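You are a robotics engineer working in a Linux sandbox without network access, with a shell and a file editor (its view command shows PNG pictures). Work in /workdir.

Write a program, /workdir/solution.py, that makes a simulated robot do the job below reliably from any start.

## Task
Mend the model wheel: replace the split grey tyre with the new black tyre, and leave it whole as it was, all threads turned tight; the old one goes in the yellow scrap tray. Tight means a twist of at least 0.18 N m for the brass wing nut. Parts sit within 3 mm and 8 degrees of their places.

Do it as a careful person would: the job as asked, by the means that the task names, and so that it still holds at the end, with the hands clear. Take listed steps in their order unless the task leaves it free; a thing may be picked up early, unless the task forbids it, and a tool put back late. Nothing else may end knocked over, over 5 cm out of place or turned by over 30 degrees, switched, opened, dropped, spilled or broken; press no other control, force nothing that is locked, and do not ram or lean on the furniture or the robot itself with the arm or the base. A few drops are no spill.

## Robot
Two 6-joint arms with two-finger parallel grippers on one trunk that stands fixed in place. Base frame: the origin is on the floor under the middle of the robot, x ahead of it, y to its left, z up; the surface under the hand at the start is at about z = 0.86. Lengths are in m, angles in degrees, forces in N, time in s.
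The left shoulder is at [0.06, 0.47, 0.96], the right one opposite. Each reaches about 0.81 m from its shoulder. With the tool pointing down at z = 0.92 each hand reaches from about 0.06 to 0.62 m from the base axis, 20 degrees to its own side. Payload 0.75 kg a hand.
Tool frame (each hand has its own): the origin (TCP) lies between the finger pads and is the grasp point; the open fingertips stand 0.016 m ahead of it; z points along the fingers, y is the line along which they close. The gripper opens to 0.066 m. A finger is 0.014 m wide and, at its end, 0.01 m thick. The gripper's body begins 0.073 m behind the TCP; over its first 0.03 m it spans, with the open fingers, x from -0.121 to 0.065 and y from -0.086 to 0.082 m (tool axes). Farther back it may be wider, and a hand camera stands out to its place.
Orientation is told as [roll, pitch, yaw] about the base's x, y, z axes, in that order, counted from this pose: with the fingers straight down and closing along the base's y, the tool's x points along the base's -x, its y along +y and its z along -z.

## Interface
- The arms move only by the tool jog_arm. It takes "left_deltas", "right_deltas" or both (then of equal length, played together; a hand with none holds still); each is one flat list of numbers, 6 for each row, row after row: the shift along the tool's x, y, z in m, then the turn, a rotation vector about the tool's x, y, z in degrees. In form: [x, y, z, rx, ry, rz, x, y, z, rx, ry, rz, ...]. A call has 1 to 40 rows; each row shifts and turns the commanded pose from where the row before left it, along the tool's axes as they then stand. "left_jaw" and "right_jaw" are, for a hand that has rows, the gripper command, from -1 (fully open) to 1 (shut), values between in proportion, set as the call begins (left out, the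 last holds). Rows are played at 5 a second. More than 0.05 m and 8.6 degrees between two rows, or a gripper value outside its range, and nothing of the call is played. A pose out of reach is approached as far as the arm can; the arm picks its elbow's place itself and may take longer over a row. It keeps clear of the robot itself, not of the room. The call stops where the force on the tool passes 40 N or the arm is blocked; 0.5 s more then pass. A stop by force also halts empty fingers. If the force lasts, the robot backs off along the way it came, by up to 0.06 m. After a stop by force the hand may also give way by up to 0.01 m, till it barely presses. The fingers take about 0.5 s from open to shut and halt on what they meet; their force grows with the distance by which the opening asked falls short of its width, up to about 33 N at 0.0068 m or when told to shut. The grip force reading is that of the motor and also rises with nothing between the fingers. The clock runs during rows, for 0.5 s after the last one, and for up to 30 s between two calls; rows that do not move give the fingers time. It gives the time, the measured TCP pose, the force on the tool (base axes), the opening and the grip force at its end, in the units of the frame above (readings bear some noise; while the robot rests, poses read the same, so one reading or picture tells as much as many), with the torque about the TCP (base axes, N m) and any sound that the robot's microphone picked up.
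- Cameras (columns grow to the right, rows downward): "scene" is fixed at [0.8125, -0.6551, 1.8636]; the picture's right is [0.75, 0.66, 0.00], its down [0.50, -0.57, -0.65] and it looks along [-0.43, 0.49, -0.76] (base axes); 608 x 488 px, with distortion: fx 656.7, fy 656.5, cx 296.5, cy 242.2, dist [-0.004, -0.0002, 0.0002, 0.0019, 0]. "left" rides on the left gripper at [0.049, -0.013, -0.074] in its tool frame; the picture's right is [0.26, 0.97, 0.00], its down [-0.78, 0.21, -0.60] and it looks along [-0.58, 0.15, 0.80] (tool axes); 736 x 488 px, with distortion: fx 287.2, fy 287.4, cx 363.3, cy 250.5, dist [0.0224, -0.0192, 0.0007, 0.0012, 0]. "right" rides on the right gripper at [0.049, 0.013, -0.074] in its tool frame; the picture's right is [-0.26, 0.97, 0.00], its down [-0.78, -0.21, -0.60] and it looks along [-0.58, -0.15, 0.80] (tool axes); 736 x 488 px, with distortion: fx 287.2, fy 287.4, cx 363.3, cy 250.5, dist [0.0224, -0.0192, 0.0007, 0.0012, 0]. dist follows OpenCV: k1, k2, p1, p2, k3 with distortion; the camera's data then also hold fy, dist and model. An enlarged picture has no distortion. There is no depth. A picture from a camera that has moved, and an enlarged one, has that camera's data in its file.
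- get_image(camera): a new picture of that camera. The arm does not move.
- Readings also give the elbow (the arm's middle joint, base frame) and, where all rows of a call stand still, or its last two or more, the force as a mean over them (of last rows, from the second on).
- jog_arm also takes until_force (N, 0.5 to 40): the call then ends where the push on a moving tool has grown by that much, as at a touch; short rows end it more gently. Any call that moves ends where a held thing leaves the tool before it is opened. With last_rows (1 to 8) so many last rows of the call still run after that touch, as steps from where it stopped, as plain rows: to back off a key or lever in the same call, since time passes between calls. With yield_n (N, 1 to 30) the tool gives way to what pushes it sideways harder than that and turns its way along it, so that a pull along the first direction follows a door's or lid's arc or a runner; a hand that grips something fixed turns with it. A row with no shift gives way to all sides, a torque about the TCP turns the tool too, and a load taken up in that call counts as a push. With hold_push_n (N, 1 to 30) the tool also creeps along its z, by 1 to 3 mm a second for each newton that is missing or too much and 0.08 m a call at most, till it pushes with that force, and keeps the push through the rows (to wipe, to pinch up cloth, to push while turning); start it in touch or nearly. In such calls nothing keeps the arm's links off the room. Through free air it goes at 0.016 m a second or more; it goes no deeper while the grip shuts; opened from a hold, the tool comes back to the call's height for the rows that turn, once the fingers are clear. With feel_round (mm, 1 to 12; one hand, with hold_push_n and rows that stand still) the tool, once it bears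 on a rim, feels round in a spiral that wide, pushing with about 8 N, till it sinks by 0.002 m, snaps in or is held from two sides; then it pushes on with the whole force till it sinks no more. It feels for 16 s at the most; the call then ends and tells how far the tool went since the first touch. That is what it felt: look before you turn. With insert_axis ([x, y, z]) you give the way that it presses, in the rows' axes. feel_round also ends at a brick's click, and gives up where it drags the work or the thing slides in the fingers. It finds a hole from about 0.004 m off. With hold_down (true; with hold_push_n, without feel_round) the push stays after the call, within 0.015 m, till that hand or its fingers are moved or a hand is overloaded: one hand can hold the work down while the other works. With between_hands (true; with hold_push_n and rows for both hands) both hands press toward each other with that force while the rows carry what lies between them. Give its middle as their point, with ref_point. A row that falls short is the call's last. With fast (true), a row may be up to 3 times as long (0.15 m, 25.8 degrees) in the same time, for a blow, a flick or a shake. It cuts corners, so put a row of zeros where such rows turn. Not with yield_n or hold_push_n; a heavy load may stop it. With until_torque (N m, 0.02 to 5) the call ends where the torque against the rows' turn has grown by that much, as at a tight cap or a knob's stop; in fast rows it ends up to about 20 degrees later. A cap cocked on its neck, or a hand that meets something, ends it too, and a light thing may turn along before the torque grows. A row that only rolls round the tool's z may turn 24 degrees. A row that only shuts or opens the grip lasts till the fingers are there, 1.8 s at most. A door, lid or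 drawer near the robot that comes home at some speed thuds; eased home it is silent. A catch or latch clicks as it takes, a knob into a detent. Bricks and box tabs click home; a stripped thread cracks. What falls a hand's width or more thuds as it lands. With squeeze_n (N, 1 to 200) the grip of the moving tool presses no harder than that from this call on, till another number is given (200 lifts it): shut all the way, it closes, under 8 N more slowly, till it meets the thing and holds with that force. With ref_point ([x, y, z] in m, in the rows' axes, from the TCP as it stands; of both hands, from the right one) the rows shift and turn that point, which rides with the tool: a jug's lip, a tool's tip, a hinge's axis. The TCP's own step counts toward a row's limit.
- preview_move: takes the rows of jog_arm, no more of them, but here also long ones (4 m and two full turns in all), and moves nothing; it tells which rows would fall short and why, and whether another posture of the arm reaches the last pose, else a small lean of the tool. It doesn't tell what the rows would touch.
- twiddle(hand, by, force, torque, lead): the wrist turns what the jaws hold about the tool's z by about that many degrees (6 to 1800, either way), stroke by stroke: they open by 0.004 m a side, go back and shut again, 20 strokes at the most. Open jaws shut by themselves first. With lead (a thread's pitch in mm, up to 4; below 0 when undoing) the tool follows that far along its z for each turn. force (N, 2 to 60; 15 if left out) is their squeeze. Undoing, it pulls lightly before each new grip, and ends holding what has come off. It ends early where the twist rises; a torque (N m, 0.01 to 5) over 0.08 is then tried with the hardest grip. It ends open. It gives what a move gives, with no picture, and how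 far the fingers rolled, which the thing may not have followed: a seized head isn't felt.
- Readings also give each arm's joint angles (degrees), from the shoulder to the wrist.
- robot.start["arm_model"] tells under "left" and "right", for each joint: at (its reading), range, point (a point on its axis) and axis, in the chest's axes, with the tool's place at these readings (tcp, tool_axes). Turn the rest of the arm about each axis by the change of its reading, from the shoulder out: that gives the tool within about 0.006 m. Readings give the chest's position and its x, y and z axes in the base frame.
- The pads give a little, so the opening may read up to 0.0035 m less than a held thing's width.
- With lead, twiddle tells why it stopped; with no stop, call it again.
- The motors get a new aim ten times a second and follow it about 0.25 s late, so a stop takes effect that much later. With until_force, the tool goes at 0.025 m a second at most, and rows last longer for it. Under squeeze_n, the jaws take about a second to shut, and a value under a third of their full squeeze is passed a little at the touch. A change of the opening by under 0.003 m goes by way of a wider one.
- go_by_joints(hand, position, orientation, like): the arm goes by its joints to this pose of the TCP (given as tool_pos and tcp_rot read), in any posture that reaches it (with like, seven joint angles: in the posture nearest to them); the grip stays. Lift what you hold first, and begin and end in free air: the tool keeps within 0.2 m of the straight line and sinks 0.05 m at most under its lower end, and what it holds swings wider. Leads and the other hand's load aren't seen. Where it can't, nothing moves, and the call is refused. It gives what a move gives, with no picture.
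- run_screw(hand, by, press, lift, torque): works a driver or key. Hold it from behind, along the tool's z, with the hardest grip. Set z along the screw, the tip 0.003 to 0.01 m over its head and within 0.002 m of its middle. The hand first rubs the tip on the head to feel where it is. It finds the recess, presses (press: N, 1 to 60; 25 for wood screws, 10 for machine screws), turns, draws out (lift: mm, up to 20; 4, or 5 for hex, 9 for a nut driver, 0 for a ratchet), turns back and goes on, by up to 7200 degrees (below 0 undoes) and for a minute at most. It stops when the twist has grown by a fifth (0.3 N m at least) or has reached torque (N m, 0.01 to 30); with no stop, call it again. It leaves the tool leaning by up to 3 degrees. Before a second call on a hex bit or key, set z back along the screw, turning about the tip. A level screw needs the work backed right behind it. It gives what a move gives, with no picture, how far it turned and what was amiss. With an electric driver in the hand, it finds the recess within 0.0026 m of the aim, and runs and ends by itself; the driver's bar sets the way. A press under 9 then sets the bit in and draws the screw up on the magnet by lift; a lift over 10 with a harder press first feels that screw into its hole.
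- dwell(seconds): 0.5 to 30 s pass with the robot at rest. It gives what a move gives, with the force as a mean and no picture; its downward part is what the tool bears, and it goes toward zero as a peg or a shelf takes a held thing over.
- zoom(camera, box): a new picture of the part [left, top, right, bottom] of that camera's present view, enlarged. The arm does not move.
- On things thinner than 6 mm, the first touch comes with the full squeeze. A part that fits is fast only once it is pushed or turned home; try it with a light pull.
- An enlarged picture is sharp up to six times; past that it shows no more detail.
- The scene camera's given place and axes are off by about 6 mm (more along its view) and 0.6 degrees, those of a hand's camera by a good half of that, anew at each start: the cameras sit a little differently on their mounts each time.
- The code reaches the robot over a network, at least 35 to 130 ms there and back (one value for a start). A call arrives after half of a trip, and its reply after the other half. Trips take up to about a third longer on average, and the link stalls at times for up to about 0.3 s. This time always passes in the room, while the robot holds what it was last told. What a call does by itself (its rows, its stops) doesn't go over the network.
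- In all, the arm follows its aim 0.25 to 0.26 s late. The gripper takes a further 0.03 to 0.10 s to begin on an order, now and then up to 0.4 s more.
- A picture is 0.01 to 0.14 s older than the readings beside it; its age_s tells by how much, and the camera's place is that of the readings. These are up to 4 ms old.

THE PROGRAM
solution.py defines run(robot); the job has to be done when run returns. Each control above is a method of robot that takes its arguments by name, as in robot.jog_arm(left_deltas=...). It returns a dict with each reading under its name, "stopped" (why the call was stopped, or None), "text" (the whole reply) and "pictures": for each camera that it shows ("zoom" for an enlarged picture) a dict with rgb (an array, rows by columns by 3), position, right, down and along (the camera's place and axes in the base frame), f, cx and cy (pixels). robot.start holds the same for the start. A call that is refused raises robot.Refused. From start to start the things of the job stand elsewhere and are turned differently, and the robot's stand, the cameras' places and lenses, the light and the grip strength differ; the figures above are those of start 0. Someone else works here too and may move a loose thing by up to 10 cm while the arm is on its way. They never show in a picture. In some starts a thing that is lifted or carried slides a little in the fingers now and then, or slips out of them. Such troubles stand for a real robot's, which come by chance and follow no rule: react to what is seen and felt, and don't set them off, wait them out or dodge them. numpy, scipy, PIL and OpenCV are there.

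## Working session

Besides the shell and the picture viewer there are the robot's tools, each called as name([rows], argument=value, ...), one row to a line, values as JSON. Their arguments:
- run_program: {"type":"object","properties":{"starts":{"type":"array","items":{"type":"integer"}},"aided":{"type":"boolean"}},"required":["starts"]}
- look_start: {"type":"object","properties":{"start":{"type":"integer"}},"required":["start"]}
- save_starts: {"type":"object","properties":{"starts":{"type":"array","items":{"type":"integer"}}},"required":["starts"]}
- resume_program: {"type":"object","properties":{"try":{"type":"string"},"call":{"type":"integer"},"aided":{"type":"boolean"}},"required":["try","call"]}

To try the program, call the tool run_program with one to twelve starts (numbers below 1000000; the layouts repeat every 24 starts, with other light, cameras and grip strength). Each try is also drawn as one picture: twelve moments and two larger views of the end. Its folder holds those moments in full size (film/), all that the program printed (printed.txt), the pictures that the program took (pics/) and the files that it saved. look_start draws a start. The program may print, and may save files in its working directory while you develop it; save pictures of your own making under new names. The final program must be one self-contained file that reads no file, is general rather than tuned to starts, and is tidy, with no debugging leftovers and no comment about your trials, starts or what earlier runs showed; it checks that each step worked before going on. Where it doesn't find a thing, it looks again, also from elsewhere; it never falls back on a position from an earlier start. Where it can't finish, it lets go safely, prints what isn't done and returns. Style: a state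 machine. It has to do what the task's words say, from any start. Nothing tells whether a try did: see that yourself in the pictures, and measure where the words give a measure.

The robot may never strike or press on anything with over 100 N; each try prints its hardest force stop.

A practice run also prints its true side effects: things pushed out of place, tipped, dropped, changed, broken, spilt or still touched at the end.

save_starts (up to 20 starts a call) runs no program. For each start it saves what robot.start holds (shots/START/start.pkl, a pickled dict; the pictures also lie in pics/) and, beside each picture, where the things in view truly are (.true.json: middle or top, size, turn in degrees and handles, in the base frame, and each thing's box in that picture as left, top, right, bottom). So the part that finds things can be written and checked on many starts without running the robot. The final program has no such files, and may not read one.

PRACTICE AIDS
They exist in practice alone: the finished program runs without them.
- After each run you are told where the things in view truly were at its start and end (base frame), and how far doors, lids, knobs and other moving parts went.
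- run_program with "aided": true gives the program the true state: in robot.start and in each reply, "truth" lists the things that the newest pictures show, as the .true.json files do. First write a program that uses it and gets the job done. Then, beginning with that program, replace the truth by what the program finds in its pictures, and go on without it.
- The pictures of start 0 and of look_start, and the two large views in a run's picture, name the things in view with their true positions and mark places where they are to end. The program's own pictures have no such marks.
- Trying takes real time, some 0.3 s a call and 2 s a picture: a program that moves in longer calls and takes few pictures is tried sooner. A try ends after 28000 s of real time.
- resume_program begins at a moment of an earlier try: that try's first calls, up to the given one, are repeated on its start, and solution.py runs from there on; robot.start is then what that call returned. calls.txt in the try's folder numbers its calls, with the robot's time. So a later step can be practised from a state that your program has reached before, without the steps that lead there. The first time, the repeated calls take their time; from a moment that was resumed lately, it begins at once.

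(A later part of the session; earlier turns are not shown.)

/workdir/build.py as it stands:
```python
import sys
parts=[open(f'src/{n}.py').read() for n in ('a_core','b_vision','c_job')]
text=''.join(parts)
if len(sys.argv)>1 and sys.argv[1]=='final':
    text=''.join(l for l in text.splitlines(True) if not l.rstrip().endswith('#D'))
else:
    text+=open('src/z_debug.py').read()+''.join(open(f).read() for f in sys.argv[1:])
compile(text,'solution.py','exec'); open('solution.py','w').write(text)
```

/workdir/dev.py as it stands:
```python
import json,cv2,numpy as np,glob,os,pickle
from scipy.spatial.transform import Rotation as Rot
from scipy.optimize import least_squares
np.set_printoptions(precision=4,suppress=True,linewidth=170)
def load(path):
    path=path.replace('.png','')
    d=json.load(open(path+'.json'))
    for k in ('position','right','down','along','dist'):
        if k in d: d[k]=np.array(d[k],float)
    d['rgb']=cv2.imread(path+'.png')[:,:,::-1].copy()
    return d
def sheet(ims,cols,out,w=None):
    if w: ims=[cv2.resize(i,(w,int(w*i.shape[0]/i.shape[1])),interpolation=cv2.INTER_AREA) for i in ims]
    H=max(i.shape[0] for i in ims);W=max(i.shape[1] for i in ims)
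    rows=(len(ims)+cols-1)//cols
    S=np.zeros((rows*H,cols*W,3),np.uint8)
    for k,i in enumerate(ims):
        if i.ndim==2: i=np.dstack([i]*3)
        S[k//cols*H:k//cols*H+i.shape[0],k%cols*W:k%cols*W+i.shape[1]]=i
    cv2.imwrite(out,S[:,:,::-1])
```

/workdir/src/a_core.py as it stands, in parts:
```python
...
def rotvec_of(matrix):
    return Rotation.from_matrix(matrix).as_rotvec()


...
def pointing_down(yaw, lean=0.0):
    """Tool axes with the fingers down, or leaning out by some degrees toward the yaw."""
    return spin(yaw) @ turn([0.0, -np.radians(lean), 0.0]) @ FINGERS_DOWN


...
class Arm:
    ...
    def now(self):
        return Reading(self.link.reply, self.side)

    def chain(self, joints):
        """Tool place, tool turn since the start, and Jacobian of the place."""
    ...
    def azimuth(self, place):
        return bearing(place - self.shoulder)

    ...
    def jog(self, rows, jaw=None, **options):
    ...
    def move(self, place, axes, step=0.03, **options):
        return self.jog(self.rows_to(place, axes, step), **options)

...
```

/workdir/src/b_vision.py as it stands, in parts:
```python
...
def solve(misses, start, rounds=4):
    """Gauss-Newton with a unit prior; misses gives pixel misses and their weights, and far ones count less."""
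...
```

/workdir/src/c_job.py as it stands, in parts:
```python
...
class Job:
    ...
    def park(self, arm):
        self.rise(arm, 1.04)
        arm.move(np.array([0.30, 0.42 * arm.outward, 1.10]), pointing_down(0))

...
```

```bash
cd /workdir; grep -v "  [a-z_]*/" runs/025_start4/log.txt | cut -c1-170; echo; grep -v "  [a-z_]*/" runs/025_start18/log.txt | cut -c1-170 | grep -v nut_height
```

```text
#0 == find_wheel call 0 t=0 real=0
#4 SEE1 find_wheel wheel [394.4 -67.3 854.7] tilt 1.1 yaw 0 m=0.59 
#4 axle [394.  -67.4 860. ] off [-6.   2.6 -0. ]
#10 SEE2 calibrate red bead ring [ 10.9   1.1 912.9] tilt 2.2 yaw -0 m=0.45 | true [  0.    0.  918.1] tilt 0 yaw -90.0
#14 SEE3 calibrate red bead ring [ -6.   -7.8 919.6] tilt 5.5 yaw 0 m=0.66 | true [  0.    0.  918.1] tilt 0 yaw -90.0
#18 SEE4 calibrate red bead ring [ -0.3   0.4 919.1] tilt 2.1 yaw 0 m=0.55 | true [  0.    0.  918.1] tilt 0 yaw -90.0
#22 SEE5 calibrate red bead ring [  0.1   0.5 917.8] tilt 0.9 yaw 0 m=0.59 | true [  0.    0.  918.1] tilt 0 yaw -90.0
#22 cal [ 0.  -0.4 -0.1  3.6 -0.7 -0.9] [-0.1 -7.9  0.2  4.8 -4.2  0.6] [ 0.201  0.062 -0.177] 0.7188
#22 SEE6 find_wheel wheel [  0.   0. 860.] tilt 0.0 yaw 0 m=0.73 
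#22 SEE7 find_wheel wheel [  0.   0. 860.] tilt 0.0 yaw 0 m=0.73 
#22 SEE8 find_wheel wheel [  0.   0. 860.] tilt 0.0 yaw 0 m=0.66 
#22 SEE9 find_wheel wheel [  0.   0. 860.] tilt 0.0 yaw 0 m=0.75 
#22 SEE10 find_wheel brass wing nut [ -0.   -0.1 926.1] tilt 0.3 yaw 90 m=0.51 | true [  0.    0.  926.6] tilt 0 yaw -90.0
#22 == undo_nut call 22 t=32 real=37
#25 spot [ 0.    -0.088  0.06 ] 0.0520 0.1031
#35 SEE11 nut_height brass wing nut [  0.1  -0.5 926.7] tilt 2.1 yaw 142 m=0.73 | true [  0.    0.  926.6] tilt 0 yaw 141.0
#42 SEE12 nut_height brass wing nut [  0.5  -0.5 927.5] tilt 2.4 yaw 149 m=0.72 | true [  0.    0.  926.6] tilt 0 yaw -31.0
#48 SEE13 nut_height brass wing nut [  0.2  -0.3 927.9] tilt 2.2 yaw 148 m=0.73 | true [  0.    0.  927.6] tilt 0 yaw 148.0
#57 SEE14 nut_height brass wing nut [ -0.   -0.4 928.5] tilt 2.3 yaw 147 m=0.71 | true [  0.    0.  927.6] tilt 0 yaw -33.0
#64 SEE15 nut_height brass wing nut [  0.3  -0.2 928.8] tilt 2.4 yaw 149 m=0.73 | true [  0.    0.  928.6] tilt 0 yaw 149.0
#75 SEE16 nut_height brass wing nut [  0.2  -0.4 929.6] tilt 1.9 yaw 148 m=0.73 | true [  0.    0.  928.6] tilt 0 yaw -32.0
#86 SEE17 nut_height brass wing nut [  0.2  -0.3 929.6] tilt 2.0 yaw 149 m=0.74 | true [  0.    0.  929.6] tilt 0 yaw 149.0
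#93 SEE18 nut_height brass wing nut [  0.1  -0.2 930.2] tilt 2.0 yaw 149 m=0.75 | true [  0.    0.  929.6] tilt 0 yaw -31.0
#99 SEE19 nut_height brass wing nut [  0.   -0.3 930.6] tilt 2.0 yaw 148 m=0.75 | true [  0.    0.  930.6] tilt 0 yaw 148.0
#105 SEE20 nut_height brass wing nut [  0.3  -0.4 931.5] tilt 2.4 yaw 149 m=0.74 | true [  0.    0.  930.6] tilt 0 yaw -31.0
#113 SEE21 nut_height brass wing nut [  0.2  -0.1 931.7] tilt 2.1 yaw 149 m=0.75 | true [  0.    0.  931.6] tilt 0 yaw 149.0
#119 SEE22 nut_height brass wing nut [  0.1   0.3 931.9] tilt 2.0 yaw 149 m=0.76 | true [  0.    0.  931.6] tilt 0 yaw -31.0
#125 SEE23 nut_height brass wing nut [  0.    0.1 932.1] tilt 2.1 yaw 149 m=0.75 | true [  0.    0.  931.6] tilt 0 yaw 149.0
#125 == remove_nut call 125 t=176 real=197
#138 SEE24 in_hand brass wing nut [  2.8 -87.6 892.9] tilt 2.1 yaw 41 m=0.74 | true [  0.  -87.  892.6] tilt 4 yaw 42.0
#138 held wing nut [-0.4 -0.1 19.6] [-1.5 -0.4] -178.8
#149 SEE25 spot brass wing nut [  2.3 -87.6 859. ] tilt 1.8 yaw 41 m=0.67 | true [ -1.  -88.  859.6] tilt 0 yaw 42.0
#149 == remove_ring call 149 t=200 real=226
#155 spot [-0.066 -0.09   0.06 ] 0.0560 0.1468
#159 SEE26 spot red bead ring [  0.5   0.1 917.9] tilt 0.7 yaw -0 m=0.69 | true [  0.    1.  918.1] tilt 0 yaw -56.0
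#168 SEE27 in_hand red bead ring [  1.    0.2 917.8] tilt 0.7 yaw 2 m=0.66 | true [  1.    1.  918.1] tilt 0 yaw -56.0
#168 held bead ring [-1.1 -0.2 18.3] [ 2.4 -0.1] -131.7
#188 SEE28 in_hand red bead ring [-63.2 -88.6 890.7] tilt 1.0 yaw 0 m=0.79 | true [-65.  -86.  891.1] tilt 1 yaw -57.0
#188 held bead ring [-1.1 -0.1 18.4] [ 2.2 -0.1] -132.2
#200 SEE29 spot red bead ring [-65.  -89.3 859.6] tilt 0.0 yaw 0 m=0.80 | true [-67.  -87.  860.1] tilt 0 yaw -56.0
#200 == scrap_tyre call 200 t=244 real=278
#207 SEE30 spot split grey tyre [  0.2   0.1 894.2] tilt 0.4 yaw 0 m=0.48 | true [  0.    0.  894.1] tilt 0 yaw -56.0
#225 SEE31 in_hand split grey tyre [  0.6  -0.6 894.8] tilt 0.3 yaw -0 m=0.47 | true [  0.    1.  894.1] tilt 0 yaw -56.0
#225 held grey tyre [ 0.1 -0.2 21.6] [-0.7  0.2] -129.7
#252 SEE32 in_hand split grey tyre [ 12.  154.9 886. ] tilt 22.7 yaw 7 m=0.48 | true [ 14.  156.  886.1] tilt 23 yaw -47.0
#252 held grey tyre [ 0.2 -0.1 21.5] [-0.8  0.1] -131.5
#264 == check_rim call 264 t=299 real=340
#269 SEE33 check_rim rim [  0.3   0.1 889.6] tilt 0.1 yaw 0 m=0.69 | true [  0.    0.  889.5] tilt 0 yaw -56.0
#269 == fit_tyre call 269 t=304 real=345
#271 SEE34 search new black tyre [ 28.  141.1 859.5] tilt 2.9 yaw -1 m=0.18 | true [-68.   -4.  860.1] tilt 0 yaw 77.0
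#272 SEE35 search new black tyre [-66.   -4.  856.5] tilt 0.3 yaw 13 m=0.46 | true [-68.   -4.  860.1] tilt 0 yaw 77.0
#275 fetch black tyre right -30.0 0.0000
#281 SEE36 spot new black tyre [-67.4  -6.5 859.7] tilt 0.2 yaw -0 m=0.55 | true [-68.   -4.  860.1] tilt 0 yaw 77.0
#294 SEE37 in_hand new black tyre [-66.5  -7.3 859.9] tilt 0.3 yaw 3 m=0.58 | true [-67.   -5.  860.1] tilt 0 yaw 77.0
#294 held black tyre [ 0.4 -0.2 20.8] [-1.   0.2] -157.0
#301 SEE38 in_hand new black tyre [  0.3   0.7 942.5] tilt 0.9 yaw 25 m=0.60 | true [  0.    1.  942.1] tilt 1 yaw 101.0
#301 held black tyre [ 0.4 -0.2 20.8] [-0.8  0.2] -154.8
#330 came to 0.8949
#335 SEE39 spot new black tyre [  0.2   0.3 894. ] tilt 0.4 yaw 0 m=0.53 | true [  0.    1.  894.1] tilt 0 yaw 100.0
#335 == fit_ring call 335 t=358 real=406
#338 fetch bead ring right 50.0 0.0000
#345 SEE40 spot red bead ring [-64.8 -89.3 860.5] tilt 2.2 yaw -0 m=0.81 | true [-67.  -87.  860.1] tilt 0 yaw -56.0
#360 SEE41 in_hand red bead ring [-64.3 -89.4 860.2] tilt 0.4 yaw 0 m=0.77 | true [-67.  -87.  860.1] tilt 0 yaw -56.0
#360 held bead ring [ 0.5 -0.1 19.9] [ 0.253 -0.357] -81.0

#0 == find_wheel call 0 t=0 real=0
#4 SEE1 find_wheel wheel [390.3 130.6 856.9] tilt 0.7 yaw -0 m=0.69 
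#4 axle [390.5 130.5 860. ] off [-9.5  0.5 -0. ]
#10 SEE2 calibrate red bead ring [ 11.2   5.4 920.6] tilt 8.8 yaw -0 m=0.47 | true [  0.    0.  918.1] tilt 0 yaw -90.0
#14 SEE3 calibrate red bead ring [  3.9  -0.3 910.3] tilt 11.1 yaw -0 m=0.62 | true [  0.    0.  918.1] tilt 0 yaw -90.0
#18 SEE4 calibrate red bead ring [ -1.2   1.  918.7] tilt 2.1 yaw 0 m=0.63 | true [  0.    0.  918.1] tilt 0 yaw -90.0
#22 SEE5 calibrate red bead ring [  0.5  -0.8 918.3] tilt 1.8 yaw -0 m=0.63 | true [  0.    0.  918.1] tilt 0 yaw -90.0
#22 cal [-0.9 -0.4  0.2  2.6 -0.8 -2.7] [-13.1  -0.5   1.   -3.    2.2   2.5] [ 0.3  0.3 -0.7] 0.6012
#22 SEE6 find_wheel wheel [  0.   0. 860.] tilt 0.0 yaw -0 m=0.61 
#22 SEE7 find_wheel wheel [  0.   0. 860.] tilt 0.0 yaw -0 m=0.62 
#22 SEE8 find_wheel wheel [  0.   0. 860.] tilt 0.0 yaw -0 m=0.59 
#22 SEE9 find_wheel wheel [  0.   0. 860.] tilt 0.0 yaw -0 m=0.58 
#22 SEE10 find_wheel brass wing nut [  0.   -0.  926.1] tilt 0.7 yaw 92 m=0.54 | true [  0.    0.  926.6] tilt 0 yaw -90.0
#22 == undo_nut call 22 t=31 real=39
#25 spot [-0.052 -0.074  0.06 ] 0.0519 0.0640
#128 == remove_nut call 128 t=178 real=204
#139 SEE24 in_hand brass wing nut [-49.1 -75.8 883.1] tilt 0.9 yaw -57 m=0.76 | true [-51.  -75.  883.6] tilt 2 yaw -59.0
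#139 held wing nut [-0.7  0.1 21.5] [-0.7 -0.6] -178.8
#150 SEE25 spot brass wing nut [-50.3 -73.8 858.6] tilt 2.4 yaw 123 m=0.68 | true [-52.  -74.  859.6] tilt 0 yaw -59.0
#150 == remove_ring call 150 t=200 real=229
#156 spot [0.098 0.098 0.06 ] 0.0560 0.0664
#161 SEE26 spot red bead ring [ -0.1  -0.3 918.6] tilt 0.5 yaw -0 m=0.74 | true [  0.    0.  918.1] tilt 0 yaw -161.0
#177 SEE27 in_hand red bead ring [  0.1   0.2 919. ] tilt 0.2 yaw 2 m=0.69 | true [  0.    1.  918.1] tilt 0 yaw -161.0
#177 held bead ring [-0.7 -0.1 17.9] [ 0.202 -0.163] 132.8
#191 SEE28 in_hand red bead ring [100.2  97.6 883.3] tilt 0.5 yaw 19 m=0.80 | true [100.   98.  882.1] tilt 1 yaw -144.0
#191 held bead ring [-0.8 -0.1 18.1] [ 0.035 -0.152] 132.5
#203 SEE29 spot red bead ring [ 98.5  98.3 861.5] tilt 0.9 yaw -0 m=0.84 | true [ 99.   99.  860.1] tilt 0 yaw -144.0
#203 == scrap_tyre call 203 t=247 real=280
#210 SEE30 spot split grey tyre [ -0.4  -0.3 894.4] tilt 0.7 yaw 0 m=0.49 | true [  0.    0.  894.1] tilt 0 yaw -57.0
#217 SEE31 in_hand split grey tyre [  0.1  -0.  894.9] tilt 0.7 yaw 0 m=0.45 | true [  0.    0.  894.1] tilt 0 yaw -57.0
#217 held grey tyre [-0.1 -0.  20.1] [-0.311 -0.47 ] 134.4
#241 SEE32 in_hand split grey tyre [-21.7 171.8 892. ] tilt 1.6 yaw 15 m=0.57 | true [-20.  172.  891.1] tilt 2 yaw -40.0
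#241 held grey tyre [-0.1 -0.  20.1] [-0.4 -0.5] 136.9
#262 == check_rim call 262 t=300 real=349
#267 SEE33 check_rim rim [  0.3   0.1 890. ] tilt 0.8 yaw 0 m=0.70 | true [  0.    0.  889.5] tilt 0 yaw -58.0
#267 == fit_tyre call 267 t=305 real=355
#269 SEE34 search new black tyre [ 27.2 -94.8 859.1] tilt 0.3 yaw 5 m=0.58 | true [ 27.  -95.  860.1] tilt 0 yaw 33.0
#272 fetch black tyre left 40.0 0.0000
#277 SEE35 spot new black tyre [ 28.3 -95.8 860.8] tilt 0.5 yaw 0 m=0.62 | true [ 27.  -95.  860.1] tilt 0 yaw 33.0
#291 SEE36 in_hand new black tyre [ 28.4 -96.1 862.2] tilt 0.4 yaw 6 m=0.58 | true [ 27.  -95.  861.1] tilt 0 yaw 33.0
#291 held black tyre [-0.4 -0.1 18.6] [-0.253 -0.026] 163.7
#298 SEE37 in_hand new black tyre [  0.6   0.3 946.2] tilt 0.7 yaw -30 m=0.61 | true [  0.    1.  946.1] tilt 1 yaw -3.0
#298 held black tyre [-0.6 -0.1 18.7] [ 0.02  -0.176] 163.8
#322 came to 0.8953
#327 SEE38 spot new black tyre [  0.4  -0.1 893.9] tilt 1.0 yaw -1 m=0.51 | true [  0.    0.  894.1] tilt 0 yaw -3.0
#327 == fit_ring call 327 t=356 real=412
#330 fetch bead ring left 0.0000 0.0000
#336 SEE39 spot red bead ring [ 98.4  98.1 861.6] tilt 0.9 yaw -0 m=0.83 | true [ 99.   99.  860.1] tilt 0 yaw -144.0
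#342 SEE40 in_hand red bead ring [ 98.3  97.8 861.4] tilt 0.4 yaw -1 m=0.80 | true [ 99.   98.  860.1] tilt 0 yaw -144.0
#342 held bead ring [-0.1 -0.1 18.8] [ 0.175 -0.015] 151.5
#350 SEE41 in_hand red bead ring [ -0.6   0.3 946.9] tilt 0.4 yaw -17 m=0.85 | true [ -1.    0.  946.1] tilt 1 yaw -160.0
#350 held bead ring [-0.1 -0.1 18.7] [ 0.031 -0.1  ] 151.5
#368 came to 0.9187
#373 SEE42 spot red bead ring [  0.1  -0.8 919. ] tilt 0.5 yaw 0 m=0.71 | true [  0.   -1.  918.1] tilt 0 yaw -160.0
#373 == fit_nut call 373 t=397 real=457
#373 fetch wing nut left -1.0912 0.0000
#379 SEE43 spot brass wing nut [-50.8 -74.  859. ] tilt 2.5 yaw 123 m=0.69 | true [-52.  -74.  859.6] tilt 0 yaw -59.0
#392 SEE44 in_hand brass wing nut [-51.  -74.1 859.4] tilt 2.5 yaw 123 m=0.73 | true [-52.  -74.  859.6] tilt 0 yaw -59.0
#392 held wing nut [ 0.7  0.  20.1] [-1.8 -0.1] 0.1890
#400 SEE45 in_hand brass wing nut [ -0.5   1.  945. ] tilt 0.6 yaw -126 m=0.67 | true [ -1.    1.  945.6] tilt 2 yaw 53.0
#400 held wing nut [ 0.7  0.  20. ] [-1.3 -0.1] 0.4172
#411 came to 0.9320
```

```bash
cd /workdir; awk -F'[# ]' '($2>=225 && $2<=262)||($2>=301&&$2<=335)||$2>=345' runs/025_start4/log.txt | grep -v SEE | cut -c1-190 | sed 's/  */ /g; s/\[ /[/g'; python3 - <<'E'
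from dev import *
sheet([load(glob.glob('runs/025_start18/pics/204*.png')[0])['rgb'],cv2.imread('runs/025_start18/see032.jpg')[:,:,::-1],cv2.imread('runs/025_start4/see041.jpg')[:,:,::-1]],3,'tmp/a.png',w=600)
E
```

```text
#225 held grey tyre [0.1 -0.2 21.6] [-0.7 0.2] -129.7
#226 lift_off/creep/nudge r foot=[0.4 -0.9 894.9] lean=[0.4 0.1] roll=-0 aim=[0.3 1.6 1.5] gap=56.4 F=[-2.7 -0.2 0.5] Tz=0.0 
#227 lift_off/creep/nudge r foot=[0.3 -0.9 895. ] lean=[0.4 0.1] roll=-0 aim=[0.4 1.5 3.9] gap=56.4 F=[-4.1 -1. -0.9] Tz=-0.01 
#228 lift_off/creep/nudge r foot=[0.1 -1.1 895.1] lean=[0.5 0.1] roll=-0 aim=[0.8 1.4 6.3] gap=56.4 F=[-0.3 0.4 -1.6] Tz=0.02 
#229 lift_off/creep/nudge r foot=[0.6 -0.5 895.2] lean=[0.3 0.1] roll=-0 aim=[0.4 1.5 8.7] gap=56.4 F=[6.3 -0.4 -0.4] Tz=-0.01 
#230 lift_off/creep/nudge r foot=[0.6 -0.2 895.4] lean=[0.3 0.1] roll=-0 aim=[0.2 1.3 11. ] gap=56.4 F=[2.5 -0.9 -1. ] Tz=-0.02 
#231 lift_off/creep/nudge r foot=[0.3 -0.5 895.6] lean=[0.4 0.1] roll=-0 aim=[0.2 1.3 13.3] gap=56.4 F=[4.1 1. -1.6] Tz=-0.01 
#232 lift_off/creep/nudge r foot=[0.7 -0.3 899.3] lean=[0. 0.1] roll=-0 aim=[-0.1 1.4 12.1] gap=56.4 F=[9.6 0.2 -1. ] Tz=-0.02 
#233 lift_off/creep/nudge r foot=[0.5 -0.2 900.5] lean=[-0.1 0.1] roll=-0 aim=[-0.4 1.2 13.4] gap=56.4 F=[6.2 0.3 -1.4] Tz=-0.03 
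#234 lift_off/creep/nudge r foot=[-0.5 -1.3 901.4] lean=[0.2 0.1] roll=-0 aim=[0.6 0.9 15. ] gap=56.4 F=[2.1 -0.2 -2.9] Tz=0.04 
#235 lift_off/creep/nudge r foot=[-0. -0.5 903.1] lean=[-0.2 0.1] roll=-0 aim=[0.6 0.5 13.3] gap=56.4 F=[8.2 -0.2 -0.8] Tz=-0.04 
#236 lift_off/creep/nudge r foot=[0.7 -0.1 904.6] lean=[-0.5 0.1] roll=-0 aim=[-0.1 0.4 14.4] gap=56.4 F=[8.9 -0.8 -1.5] Tz=0.0 
#237 lift_off/creep/nudge r foot=[-0. -0.9 906.2] lean=[-0.3 0.1] roll=-0 aim=[0.4 0.4 15.3] gap=56.4 F=[3.5 -0.2 -2.6] Tz=-0.02 
#238 lift_off/creep/nudge r foot=[0.4 -0.2 910.3] lean=[-0.9 0.1] roll=-0 aim=[0.1 0.3 13.7] gap=56.4 F=[6.9 0.4 -2.1] Tz=0.0 
#239 lift_off/creep/nudge r foot=[0.3 -0.6 912.3] lean=[-1. 0.1] roll=-0 aim=[0.4 0.2 14.2] gap=56.4 F=[3.6 -0.6 -1.3] Tz=-0.02 
#240 lift_off/creep/nudge r foot=[0.8 -0.2 917. ] lean=[-1.7 0.1] roll=-0 aim=[-0.1 0.3 12. ] gap=56.4 F=[11. 0.3 -0.3] Tz=-0.02 
#241 lift_off/creep/nudge r foot=[0.6 0.2 917.8] lean=[-1.8 0.1] roll=-0 aim=[-0.7 -0.1 13.7] gap=56.4 F=[6.3 -0.4 -1.8] Tz=0.01 
#242 lift_off/creep/nudge r foot=[-0.7 -1.6 918.1] lean=[-1.3 0.1] roll=-0 aim=[0.8 -0.3 15.9] gap=56.4 F=[2.3 0.6 -3.2] Tz=0.0 
#243 lift_off/creep/nudge r foot=[-0.5 -1.6 918.9] lean=[-1.4 0.1] roll=-0 aim=[1.7 -0.4 15.1] gap=56.4 F=[3.6 -0.1 -1.8] Tz=-0.02 
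#244 lift_off/creep/nudge r foot=[0.2 -1. 920. ] lean=[-1.6 0.1] roll=-0 aim=[1.8 -0.3 14.1] gap=56.4 F=[1.5 -1.1 -3.3] Tz=0.01 
#245 lift_off/creep/nudge r foot=[0.5 -0.8 920.8] lean=[-1.7 0.1] roll=-0 aim=[1.7 -0.2 15.8] gap=56.4 F=[2.2 -0.1 -2.3] Tz=-0.02 
#246 lift_off/creep/nudge r foot=[1.6 0.1 925.8] lean=[-2.5 -0. ] roll=-0 aim=[0.6 0.1 13.4] gap=56.4 F=[6.8 0.3 -1.2] Tz=0.0 
#247 lift_off/rise/move r foot=[1.3 -0.1 945.8] lean=[-2.6 -0. ] roll=-0 aim=[0.1 0.2 15. ] gap=56.4 F=[1.1 1.2 -3.1] Tz=0.0 
#248 travel/rise/move r foot=[0.9 -0. 962.8] lean=[-2.6 -0. ] roll=0 aim=[-0.4 -0.1 14.6] gap=56.4 F=[0.2 0.1 -3.2] Tz=0.0 
#249 put_down/travel/move r foot=[9.7 149.5 983.6] lean=[-27. 0.2] roll=0 aim=[4.3 2.1 1.4] gap=56.4 F=[-10.3 -1. -2.9] Tz=-0.02 
#250 put_down/travel/move r foot=[14.6 158.7 886.9] lean=[-22. 0.3] roll=0 aim=[1.6 2.9 0.2] gap=56.4 F=[-10.1 -0.5 -0.9] Tz=0.01 
#251 in_hand/close_up/look r foot=[14.6 158.8 886.9] lean=[-22.1 0.3] roll=-0 aim=[1.5 2.9 0.2] gap=56.4 F=[-8.4 0.4 -0.4] Tz=0.0 
#252 held grey tyre [0.2 -0.1 21.5] [-0.8 0.1] -131.5
#253 put_down/settle/nudge r foot=[11.8 156.7 878.1] lean=[-20.9 0.2] roll=0 aim=[0.5 1.8 -0.5] gap=56.4 F=[-10.2 0.1 -1.2] Tz=0.01 
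#254 put_down/settle/nudge r foot=[10.4 154.8 874.1] lean=[-19.9 0.2] roll=-0 aim=[0.7 1.7 0.1] gap=56.4 F=[-12.9 -0.4 -2.2] Tz=0.0 
#255 put_down/creep/nudge r foot=[10.4 154.8 873.8] lean=[-19.9 0.1] roll=0 aim=[0.7 1.7 -2.1] gap=56.4 F=[-9.4 -0. 0.6] Tz=0.03 
#256 put_down/creep/nudge r foot=[10.6 155.2 873.9] lean=[-20.1 0.1] roll=0 aim=[0.3 1.7 -4.6] gap=56.1 F=[-4.2 -0.7 2.5] Tz=0.0 
#257 put_down/creep/nudge r foot=[11.1 156.2 873.8] lean=[-20.1 0.2] roll=-0 aim=[-1.2 1.6 -7. ] gap=56.1 F=[-12.3 0.1 3.3] Tz=0.04 
#258 put_down/creep/nudge r foot=[11.1 156.3 873.8] lean=[-20.1 0.2] roll=-0 aim=[-2.4 1.5 -7. ] gap=56.1 F=[-4.3 -0.8 3.7] Tz=0.01 
#259 put_down/creep/nudge r foot=[10.5 155.3 873.7] lean=[-19.9 0.2] roll=0 aim=[-2.5 1.6 -7. ] gap=56.1 F=[1.5 -0.3 5.2] Tz=0.01 
#260 put_down/creep/nudge r foot=[10.3 154.9 873.7] lean=[-19.7 0.2] roll=0 aim=[-2.5 1.6 -9.5] gap=56.1 F=[-8. -0.1 3.5] Tz=0.02 
#261 put_down/creep/nudge r foot=[10.3 154.8 873.6] lean=[-19.7 0.2] roll=0 aim=[-2.5 1.7 -11.9] gap=56.1 F=[3.3 -0.2 7.8] Tz=-0.05 
#262 put_down/let_go/open_to r foot=[9.9 153.9 867.3] lean=[-19.2 0.2] roll=0 aim=[-1.7 1.8 -5.7] gap=65.9 F=[-2.2 -0.6 1.3] Tz=0.02 
#301 held black tyre [0.4 -0.2 20.8] [-0.8 0.2] -154.8
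#302 put_on/settle/nudge r foot=[-0.1 -0.4 931.8] lean=[2. -0.3] roll=-0 aim=[-0.7 0.5 -3.2] gap=56.5 F=[-5.7 -0.7 -1.8] Tz=-0.01 
#303 put_on/settle/move r foot=[0.2 -1.1 913.7] lean=[1.9 -0.1] roll=-0 aim=[-0.4 1.3 11.3] gap=56.5 F=[12.1 -0.8 0.3] Tz=-0.03 
#304 put_on/settle/nudge r foot=[0.2 -0.5 921.2] lean=[1. -0.1] roll=-0 aim=[-1. 1.6 12.5] gap=56.5 F=[8.2 0.2 -0.7] Tz=0.01 
#305 put_on/settle/nudge r foot=[-1. -0.1 924.9] lean=[0.8 0.1] roll=-0 aim=[-0.6 0.7 12.1] gap=56.5 F=[8.4 -1.1 -1. ] Tz=0.04 
#306 put_on/creep/nudge r foot=[-0.8 0.3 925.7] lean=[0.6 0.1] roll=-0 aim=[-0.4 0.1 9.3] gap=56.5 F=[10.1 0.7 0.8] Tz=0.0 
#307 put_on/creep/nudge r foot=[-0.2 0.4 924.8] lean=[0.4 0.1] roll=-0 aim=[-0.7 -0. 8.2] gap=56.5 F=[9.4 -0.2 -0.2] Tz=-0.01 
#308 put_on/creep/nudge r foot=[-0.3 0.5 924. ] lean=[0.4 0.1] roll=-0 aim=[-0.7 -0.5 7. ] gap=56.5 F=[9.7 0.5 1.8] Tz=0.01 
#309 put_on/creep/nudge r foot=[-0.2 0.6 924.1] lean=[0.3 0.1] roll=-0 aim=[-0.8 -0.8 4.9] gap=56.5 F=[4.1 -0.5 -0.4] Tz=0.02 
#310 put_on/creep/nudge r foot=[0. 0.3 924.1] lean=[0.3 0.1] roll=-0 aim=[-0.9 -0.8 2.9] gap=56.5 F=[3.1 0.3 -0.4] Tz=-0.03 
#311 put_on/creep/nudge r foot=[-0.3 -0.1 923.3] lean=[0.4 0.1] roll=-0 aim=[-0.4 -0.8 1.7] gap=56.5 F=[6.4 0.4 1.4] Tz=-0.03 
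#312 put_on/creep/nudge r foot=[-0.4 -0.5 923.3] lean=[0.5 0.1] roll=-0 aim=[-0.1 -0.7 -0.2] gap=56.5 F=[-0.4 -0.2 0.7] Tz=-0.03 
#313 put_on/creep/nudge r foot=[-0.3 -0.5 923.3] lean=[0.5 0.1] roll=-0 aim=[0.3 -0.6 -2.2] gap=56.5 F=[1.2 0.1 0.8] Tz=0.0 
#314 put_on/creep/nudge r foot=[0.2 0.1 922.4] lean=[0.3 0. ] roll=-0 aim=[-0.1 -0.6 -3.3] gap=56.5 F=[3.1 0.1 1.9] Tz=0.02 
#315 put_on/creep/nudge r foot=[0.2 0. 922. ] lean=[0.4 0. ] roll=-0 aim=[0. -0.5 -4.9] gap=56.5 F=[2. -0.1 2.6] Tz=0.01 
#316 put_on/creep/nudge r foot=[0.3 0. 920.8] lean=[0.4 0. ] roll=-0 aim=[-0.1 -0.4 -5.7] gap=56.5 F=[1.5 -0.1 1.7] Tz=-0.02 
#317 put_on/creep/nudge r foot=[-0.3 -1.2 914.1] lean=[1.4 0.1] roll=-0 aim=[0.8 -0.2 -1.1] gap=56.5 F=[-8.9 0.4 -1.7] Tz=0.07 
#318 put_on/creep/nudge r foot=[0.7 -0.2 914.1] lean=[1.1 0.1] roll=-0 aim=[0.3 0.3 -3.1] gap=56.5 F=[1.2 -0.3 1.9] Tz=-0.02 
#319 put_on/creep/nudge r foot=[0.6 -0.2 912.9] lean=[1.2 0.1] roll=-0 aim=[0.2 0.7 -3.9] gap=56.5 F=[-5.1 -0.1 0.3] Tz=0.02 
#320 put_on/creep/nudge r foot=[0.7 -0.1 912.6] lean=[1.2 0.1] roll=-0 aim=[0. 1.1 -5.6] gap=56.5 F=[-0.3 0.5 2.1] Tz=-0.02 
#321 put_on/creep/nudge r foot=[0.8 -0.3 910.5] lean=[1.4 0.1] roll=-0 aim=[-0.2 1.7 -5.5] gap=56.5 F=[-0.6 -1.2 2.3] Tz=-0.01 
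#322 put_on/creep/nudge r foot=[0.8 -0.5 908.7] lean=[1.4 0.1] roll=-0 aim=[-0. 2.4 -5.7] gap=56.5 F=[0.7 -0.2 2.3] Tz=0.0 
#323 put_on/creep/nudge r foot=[-0.2 -1.2 901.8] lean=[2.3 0.2] roll=-0 aim=[0.8 2.7 -0.9] gap=56.5 F=[-7.8 -0.9 -1.1] Tz=-0.01 
#324 put_on/creep/nudge r foot=[-0.4 -0.8 900.1] lean=[2.5 0.2] roll=-0 aim=[1.3 2.7 -1.2] gap=56.5 F=[-9.1 -0.5 -1.7] Tz=0.01 
#325 put_on/creep/nudge r foot=[-0.2 -0.8 898.1] lean=[2.7 0.2] roll=-0 aim=[1.7 2.8 -1.2] gap=56.5 F=[-9.4 0.2 -2.2] Tz=0.0 
#326 put_on/creep/nudge r foot=[0.4 -0.4 897. ] lean=[2.6 0.2] roll=-0 aim=[1.6 3.4 -2.1] gap=56.5 F=[-3.5 -0.5 3.7] Tz=0.02 
#327 put_on/creep/nudge r foot=[0.8 -0.2 895. ] lean=[2.4 0.2] roll=-0 aim=[1.3 4. -2. ] gap=56.5 F=[-4.6 -0.4 4. ] Tz=-0.02 
#328 put_on/creep/nudge r foot=[0.8 -0.2 895. ] lean=[2.4 0.2] roll=-0 aim=[1.1 4.5 -4. ] gap=56.5 F=[-1.9 -1.1 5.3] Tz=-0.05 
#329 put_on/creep/nudge r foot=[0.8 -0.3 894.9] lean=[2.4 0.2] roll=-0 aim=[0.8 5.1 -6. ] gap=56.5 F=[-5. -0.7 4.7] Tz=-0.02 
#330 put_on/creep/nudge r foot=[0.9 -0.2 894.9] lean=[2.4 0.3] roll=-0 aim=[0.4 5.6 -8. ] gap=56.5 F=[-4.9 -1.5 7.4] Tz=-0.06 
#330 came to 0.8949
#331 fit_tyre/let_go/open_to r foot=[-2.6 2.1 888.9] lean=[3. 0.2] roll=-0 aim=[0.6 1.5 -2. ] gap=66.1 F=[-5. -0.6 0.9] Tz=0.03 
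#332 let_go/rise/move r p=[-2.8 2.9 943.2] lean=[3.2 -0. ] roll=0 aim=[1.2 1. 8.3] gap=66.1 F=[-4.7 0.5 -2.6] Tz=0.0 
#333 let_go/rise/move r p=[-2.9 3.1 952.6] lean=[3.3 -0. ] roll=0 aim=[0.7 0.8 9.3] gap=66.1 F=[-3.6 0.3 -3.4] Tz=0.0 
#334 spot/close_up/look r p=[-2.9 3.2 953. ] lean=[3.3 -0. ] roll=0 aim=[0.7 0.8 8.9] gap=66.1 F=[-4.8 -0.3 -2.7] Tz=0.0 
#335 == fit_ring call 335 t=358 real=406
#346 fetch/grasp/open_to r p=[-62.3 -90. 902.3] lean=[-0.7 0.3] roll=49 aim=[-1.2 -0.2 -3. ] gap=58.1 F=[1.7 -0.5 1.8] Tz=0.0 
#347 grasp/settle/nudge r p=[-63. -90.9 894. ] lean=[0.4 0.2] roll=49 aim=[-1.1 1.4 -5.9] gap=58.1 F=[1.1 0.3 1.5] Tz=0.03 
#348 grasp/settle/nudge r p=[-64.1 -90.6 888.5] lean=[0.9 0.3] roll=49 aim=[-0.7 1.9 -5.9] gap=58.1 F=[0.9 0. 3. ] Tz=-0.04 
#349 grasp/settle/nudge r p=[-65.8 -90. 880.9] lean=[1.6 0.3] roll=49 aim=[-0.2 1.1 -5.3] gap=58.1 F=[-1.1 -0.1 0.7] Tz=-0.01 
#350 grasp/settle/nudge r p=[-66. -90.5 877.9] lean=[2.1 0.3] roll=49 aim=[1.1 1.3 -3.9] gap=58.1 F=[-1.3 0.2 0.7] Tz=-0.02 
#351 grasp/settle/move r p=[-64.9 -89.3 876.9] lean=[0.6 0.2] roll=49 aim=[0.5 1. -2.4] gap=57.2 F=[-0.2 0.4 7.7] Tz=-0.1 
#352 grasp/settle/nudge r p=[-65. -89.5 876.8] lean=[0.4 0.2] roll=49 aim=[0.7 0.9 -1.2] gap=57.2 F=[-0.6 -0. 5.8] Tz=-0.04 
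#353 grasp/settle/nudge r p=[-65.2 -89.4 876.8] lean=[0.4 0.2] roll=49 aim=[0.7 0.9 0.9] gap=57.5 F=[-1.6 -0. 1.9] Tz=-0.03 
#354 grasp/settle/nudge r p=[-65.2 -89.5 876.8] lean=[0.3 0.2] roll=50 aim=[0.7 0.8 4.5] gap=58.1 F=[6.7 -0.1 -1.4] Tz=0.04 
#355 grasp/settle/nudge r p=[-65.7 -89.9 877.9] lean=[0.4 0.2] roll=50 aim=[1.3 0.8 7.4] gap=58.1 F=[3. 0.6 -2.8] Tz=0.01 
#356 grasp/settle/nudge r p=[-64.7 -88.9 880.3] lean=[-0.2 0.2] roll=50 aim=[0.6 0.8 5. ] gap=58.1 F=[7.5 -0.3 -0.7] Tz=0.03 
#357 grasp/settle/nudge r p=[-64.6 -88.7 879.8] lean=[-0.5 0.3] roll=50 aim=[0.3 0.7 4.3] gap=58.1 F=[6.1 0.6 -1.3] Tz=0.01 
#358 fetch/grasp/open_to r p=[-64.6 -88.9 879.9] lean=[-0.4 0.3] roll=50 aim=[0.5 0.8 4.2] gap=40.2 F=[2.5 0.7 1.1] Tz=0.02 
#359 in_hand/close_up/look r foot=[-64.8 -89.5 860.6] lean=[1.2 1.9] roll=50 aim=[0.5 0.8 4.1] gap=40.2 F=[1.5 0.4 0.4] Tz=-0.02 
#360 held bead ring [0.5 -0.1 19.9] [0.253 -0.357] -81.0
#361 travel/rise/move r foot=[-67.8 -90.4 959. ] lean=[0.2 -0.5] roll=51 aim=[0. 0. 0.] gap=0.2 F=[0.9 0.1 0.4] Tz=0.03 stopped in row 6 (right hand): the held thing left the tool; the co
#362 put_on/travel/move r foot=[-0.7 -2.5 964.9] lean=[-0. -0.1] roll=2 aim=[2.1 1.4 -0.1] gap=0.2 F=[-9.7 0. -1.8] Tz=0.04 
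#363 put_on/travel/move r foot=[1.9 1.8 952.3] lean=[-0.3 -0. ] roll=-1 aim=[-0.3 1.7 -4.4] gap=0.2 F=[2.6 -0.5 1.7] Tz=-0.02 
#364 put_on/settle/nudge r foot=[1.6 1.1 945.4] lean=[0.5 0.1] roll=-1 aim=[-1.6 1.9 -3.4] gap=0.2 F=[-1.8 0. 1. ] Tz=0.02 
#365 put_on/settle/nudge r foot=[-0.3 -0.7 943.2] lean=[1.4 0.1] roll=-1 aim=[-0.8 1.6 -1.2] gap=0.2 F=[-5.7 -0.5 -1.1] Tz=0.03 Traceback (most recent call last):
  File "<stdin>", line 2, in <module>
IndexError: list index out of range
```

View /workdir/tmp/a.png

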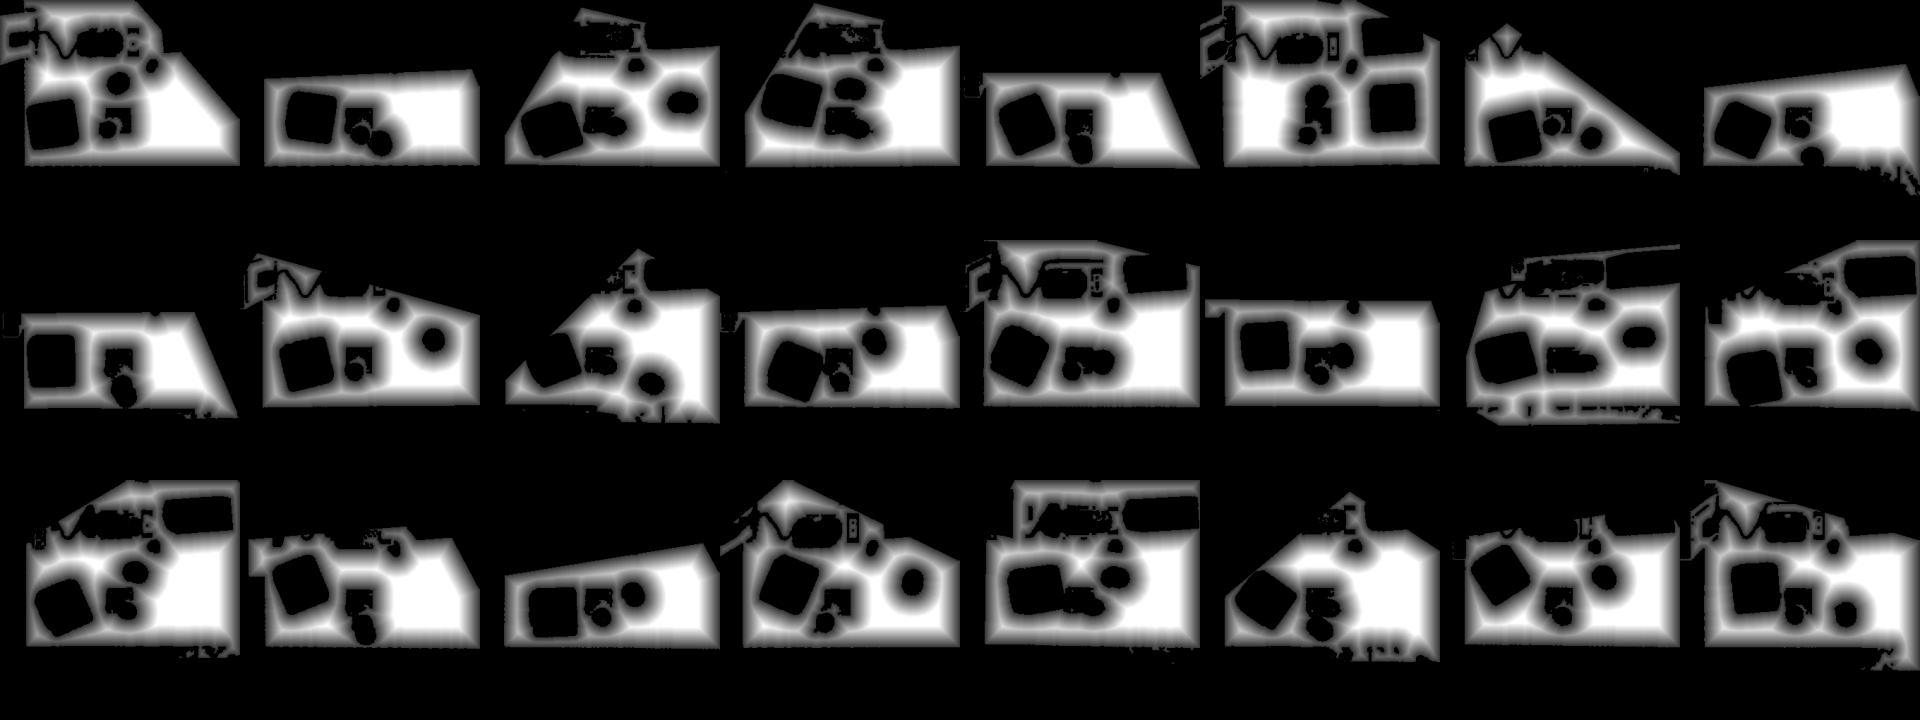

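```bash
cd /workdir; cat > e1.py <<'E'

def jac6(arm,q):
    p,R,J=arm.chain(q); W=np.array([rotvec_of(arm.chain(q+1e-5*e)[1]@R.T)/1e-5 for e in np.eye(6)]).T
    return np.vstack([J,W])
def lag(arm):
    n=arm.now(); return np.degrees(np.linalg.solve(jac6(arm,n.joints),np.r_[arm.aim.place-n.place,rotvec_of(arm.aim.axes@n.axes.T)]))
def jstep(arm,dq,count=1):
    n=arm.now(); d=jac6(arm,n.joints)@np.radians(dq); A=arm.aim.axes
    arm.jog([*(A.T@d[:3]/count),*np.degrees(A.T@d[3:]/count)]*count)
    m=arm.now(); return np.degrees(np.linalg.solve(jac6(arm,n.joints),np.r_[m.place-n.place,rotvec_of(m.axes@n.axes.T)]))
def run(robot):
    job=Job(robot); a=job.arms[1]; job.park(job.arms[0]); np.set_printoptions(precision=2)
    P=np.array([0.40,-0.07,1.02]); a.move(P,pointing_down(a.azimuth(P))); e=np.eye(6)
    for j in range(5):
        out=[]
        for d in(3,-3,-3,3): jstep(a,e[j]*d,2); out.append(lag(a)[j])
        print('joint',j,'fast lag',np.array(out))
    for j,size in((1,1.0),(0,.5),(2,1),(4,1.0),(3,1.5)):
        for step,count,n in((.12,4,14),(.12,1,14),(.25,1,8)) if j==1 else ((.12*size,1,12),):
            for s in(1,-1):
                jstep(a,e[j]*-2.5*s*(j!=1));jstep(a,e[j]*2.5*s,2); jstep(a,e[j]*.25*s*size); mv=[];lg=[]
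                for k in range(n): mv.append(jstep(a,e[j]*step*s,count)[j]); lg.append(lag(a)[j])
                print('joint',j,'step',step*s,'rows',count,'moved',' '.join(f'{v*100:.0f}' for v in mv),'| lag',' '.join(f'{v*100:.0f}' for v in lg))
E
python3 build.py e1.py
```

```text
(no output)
```

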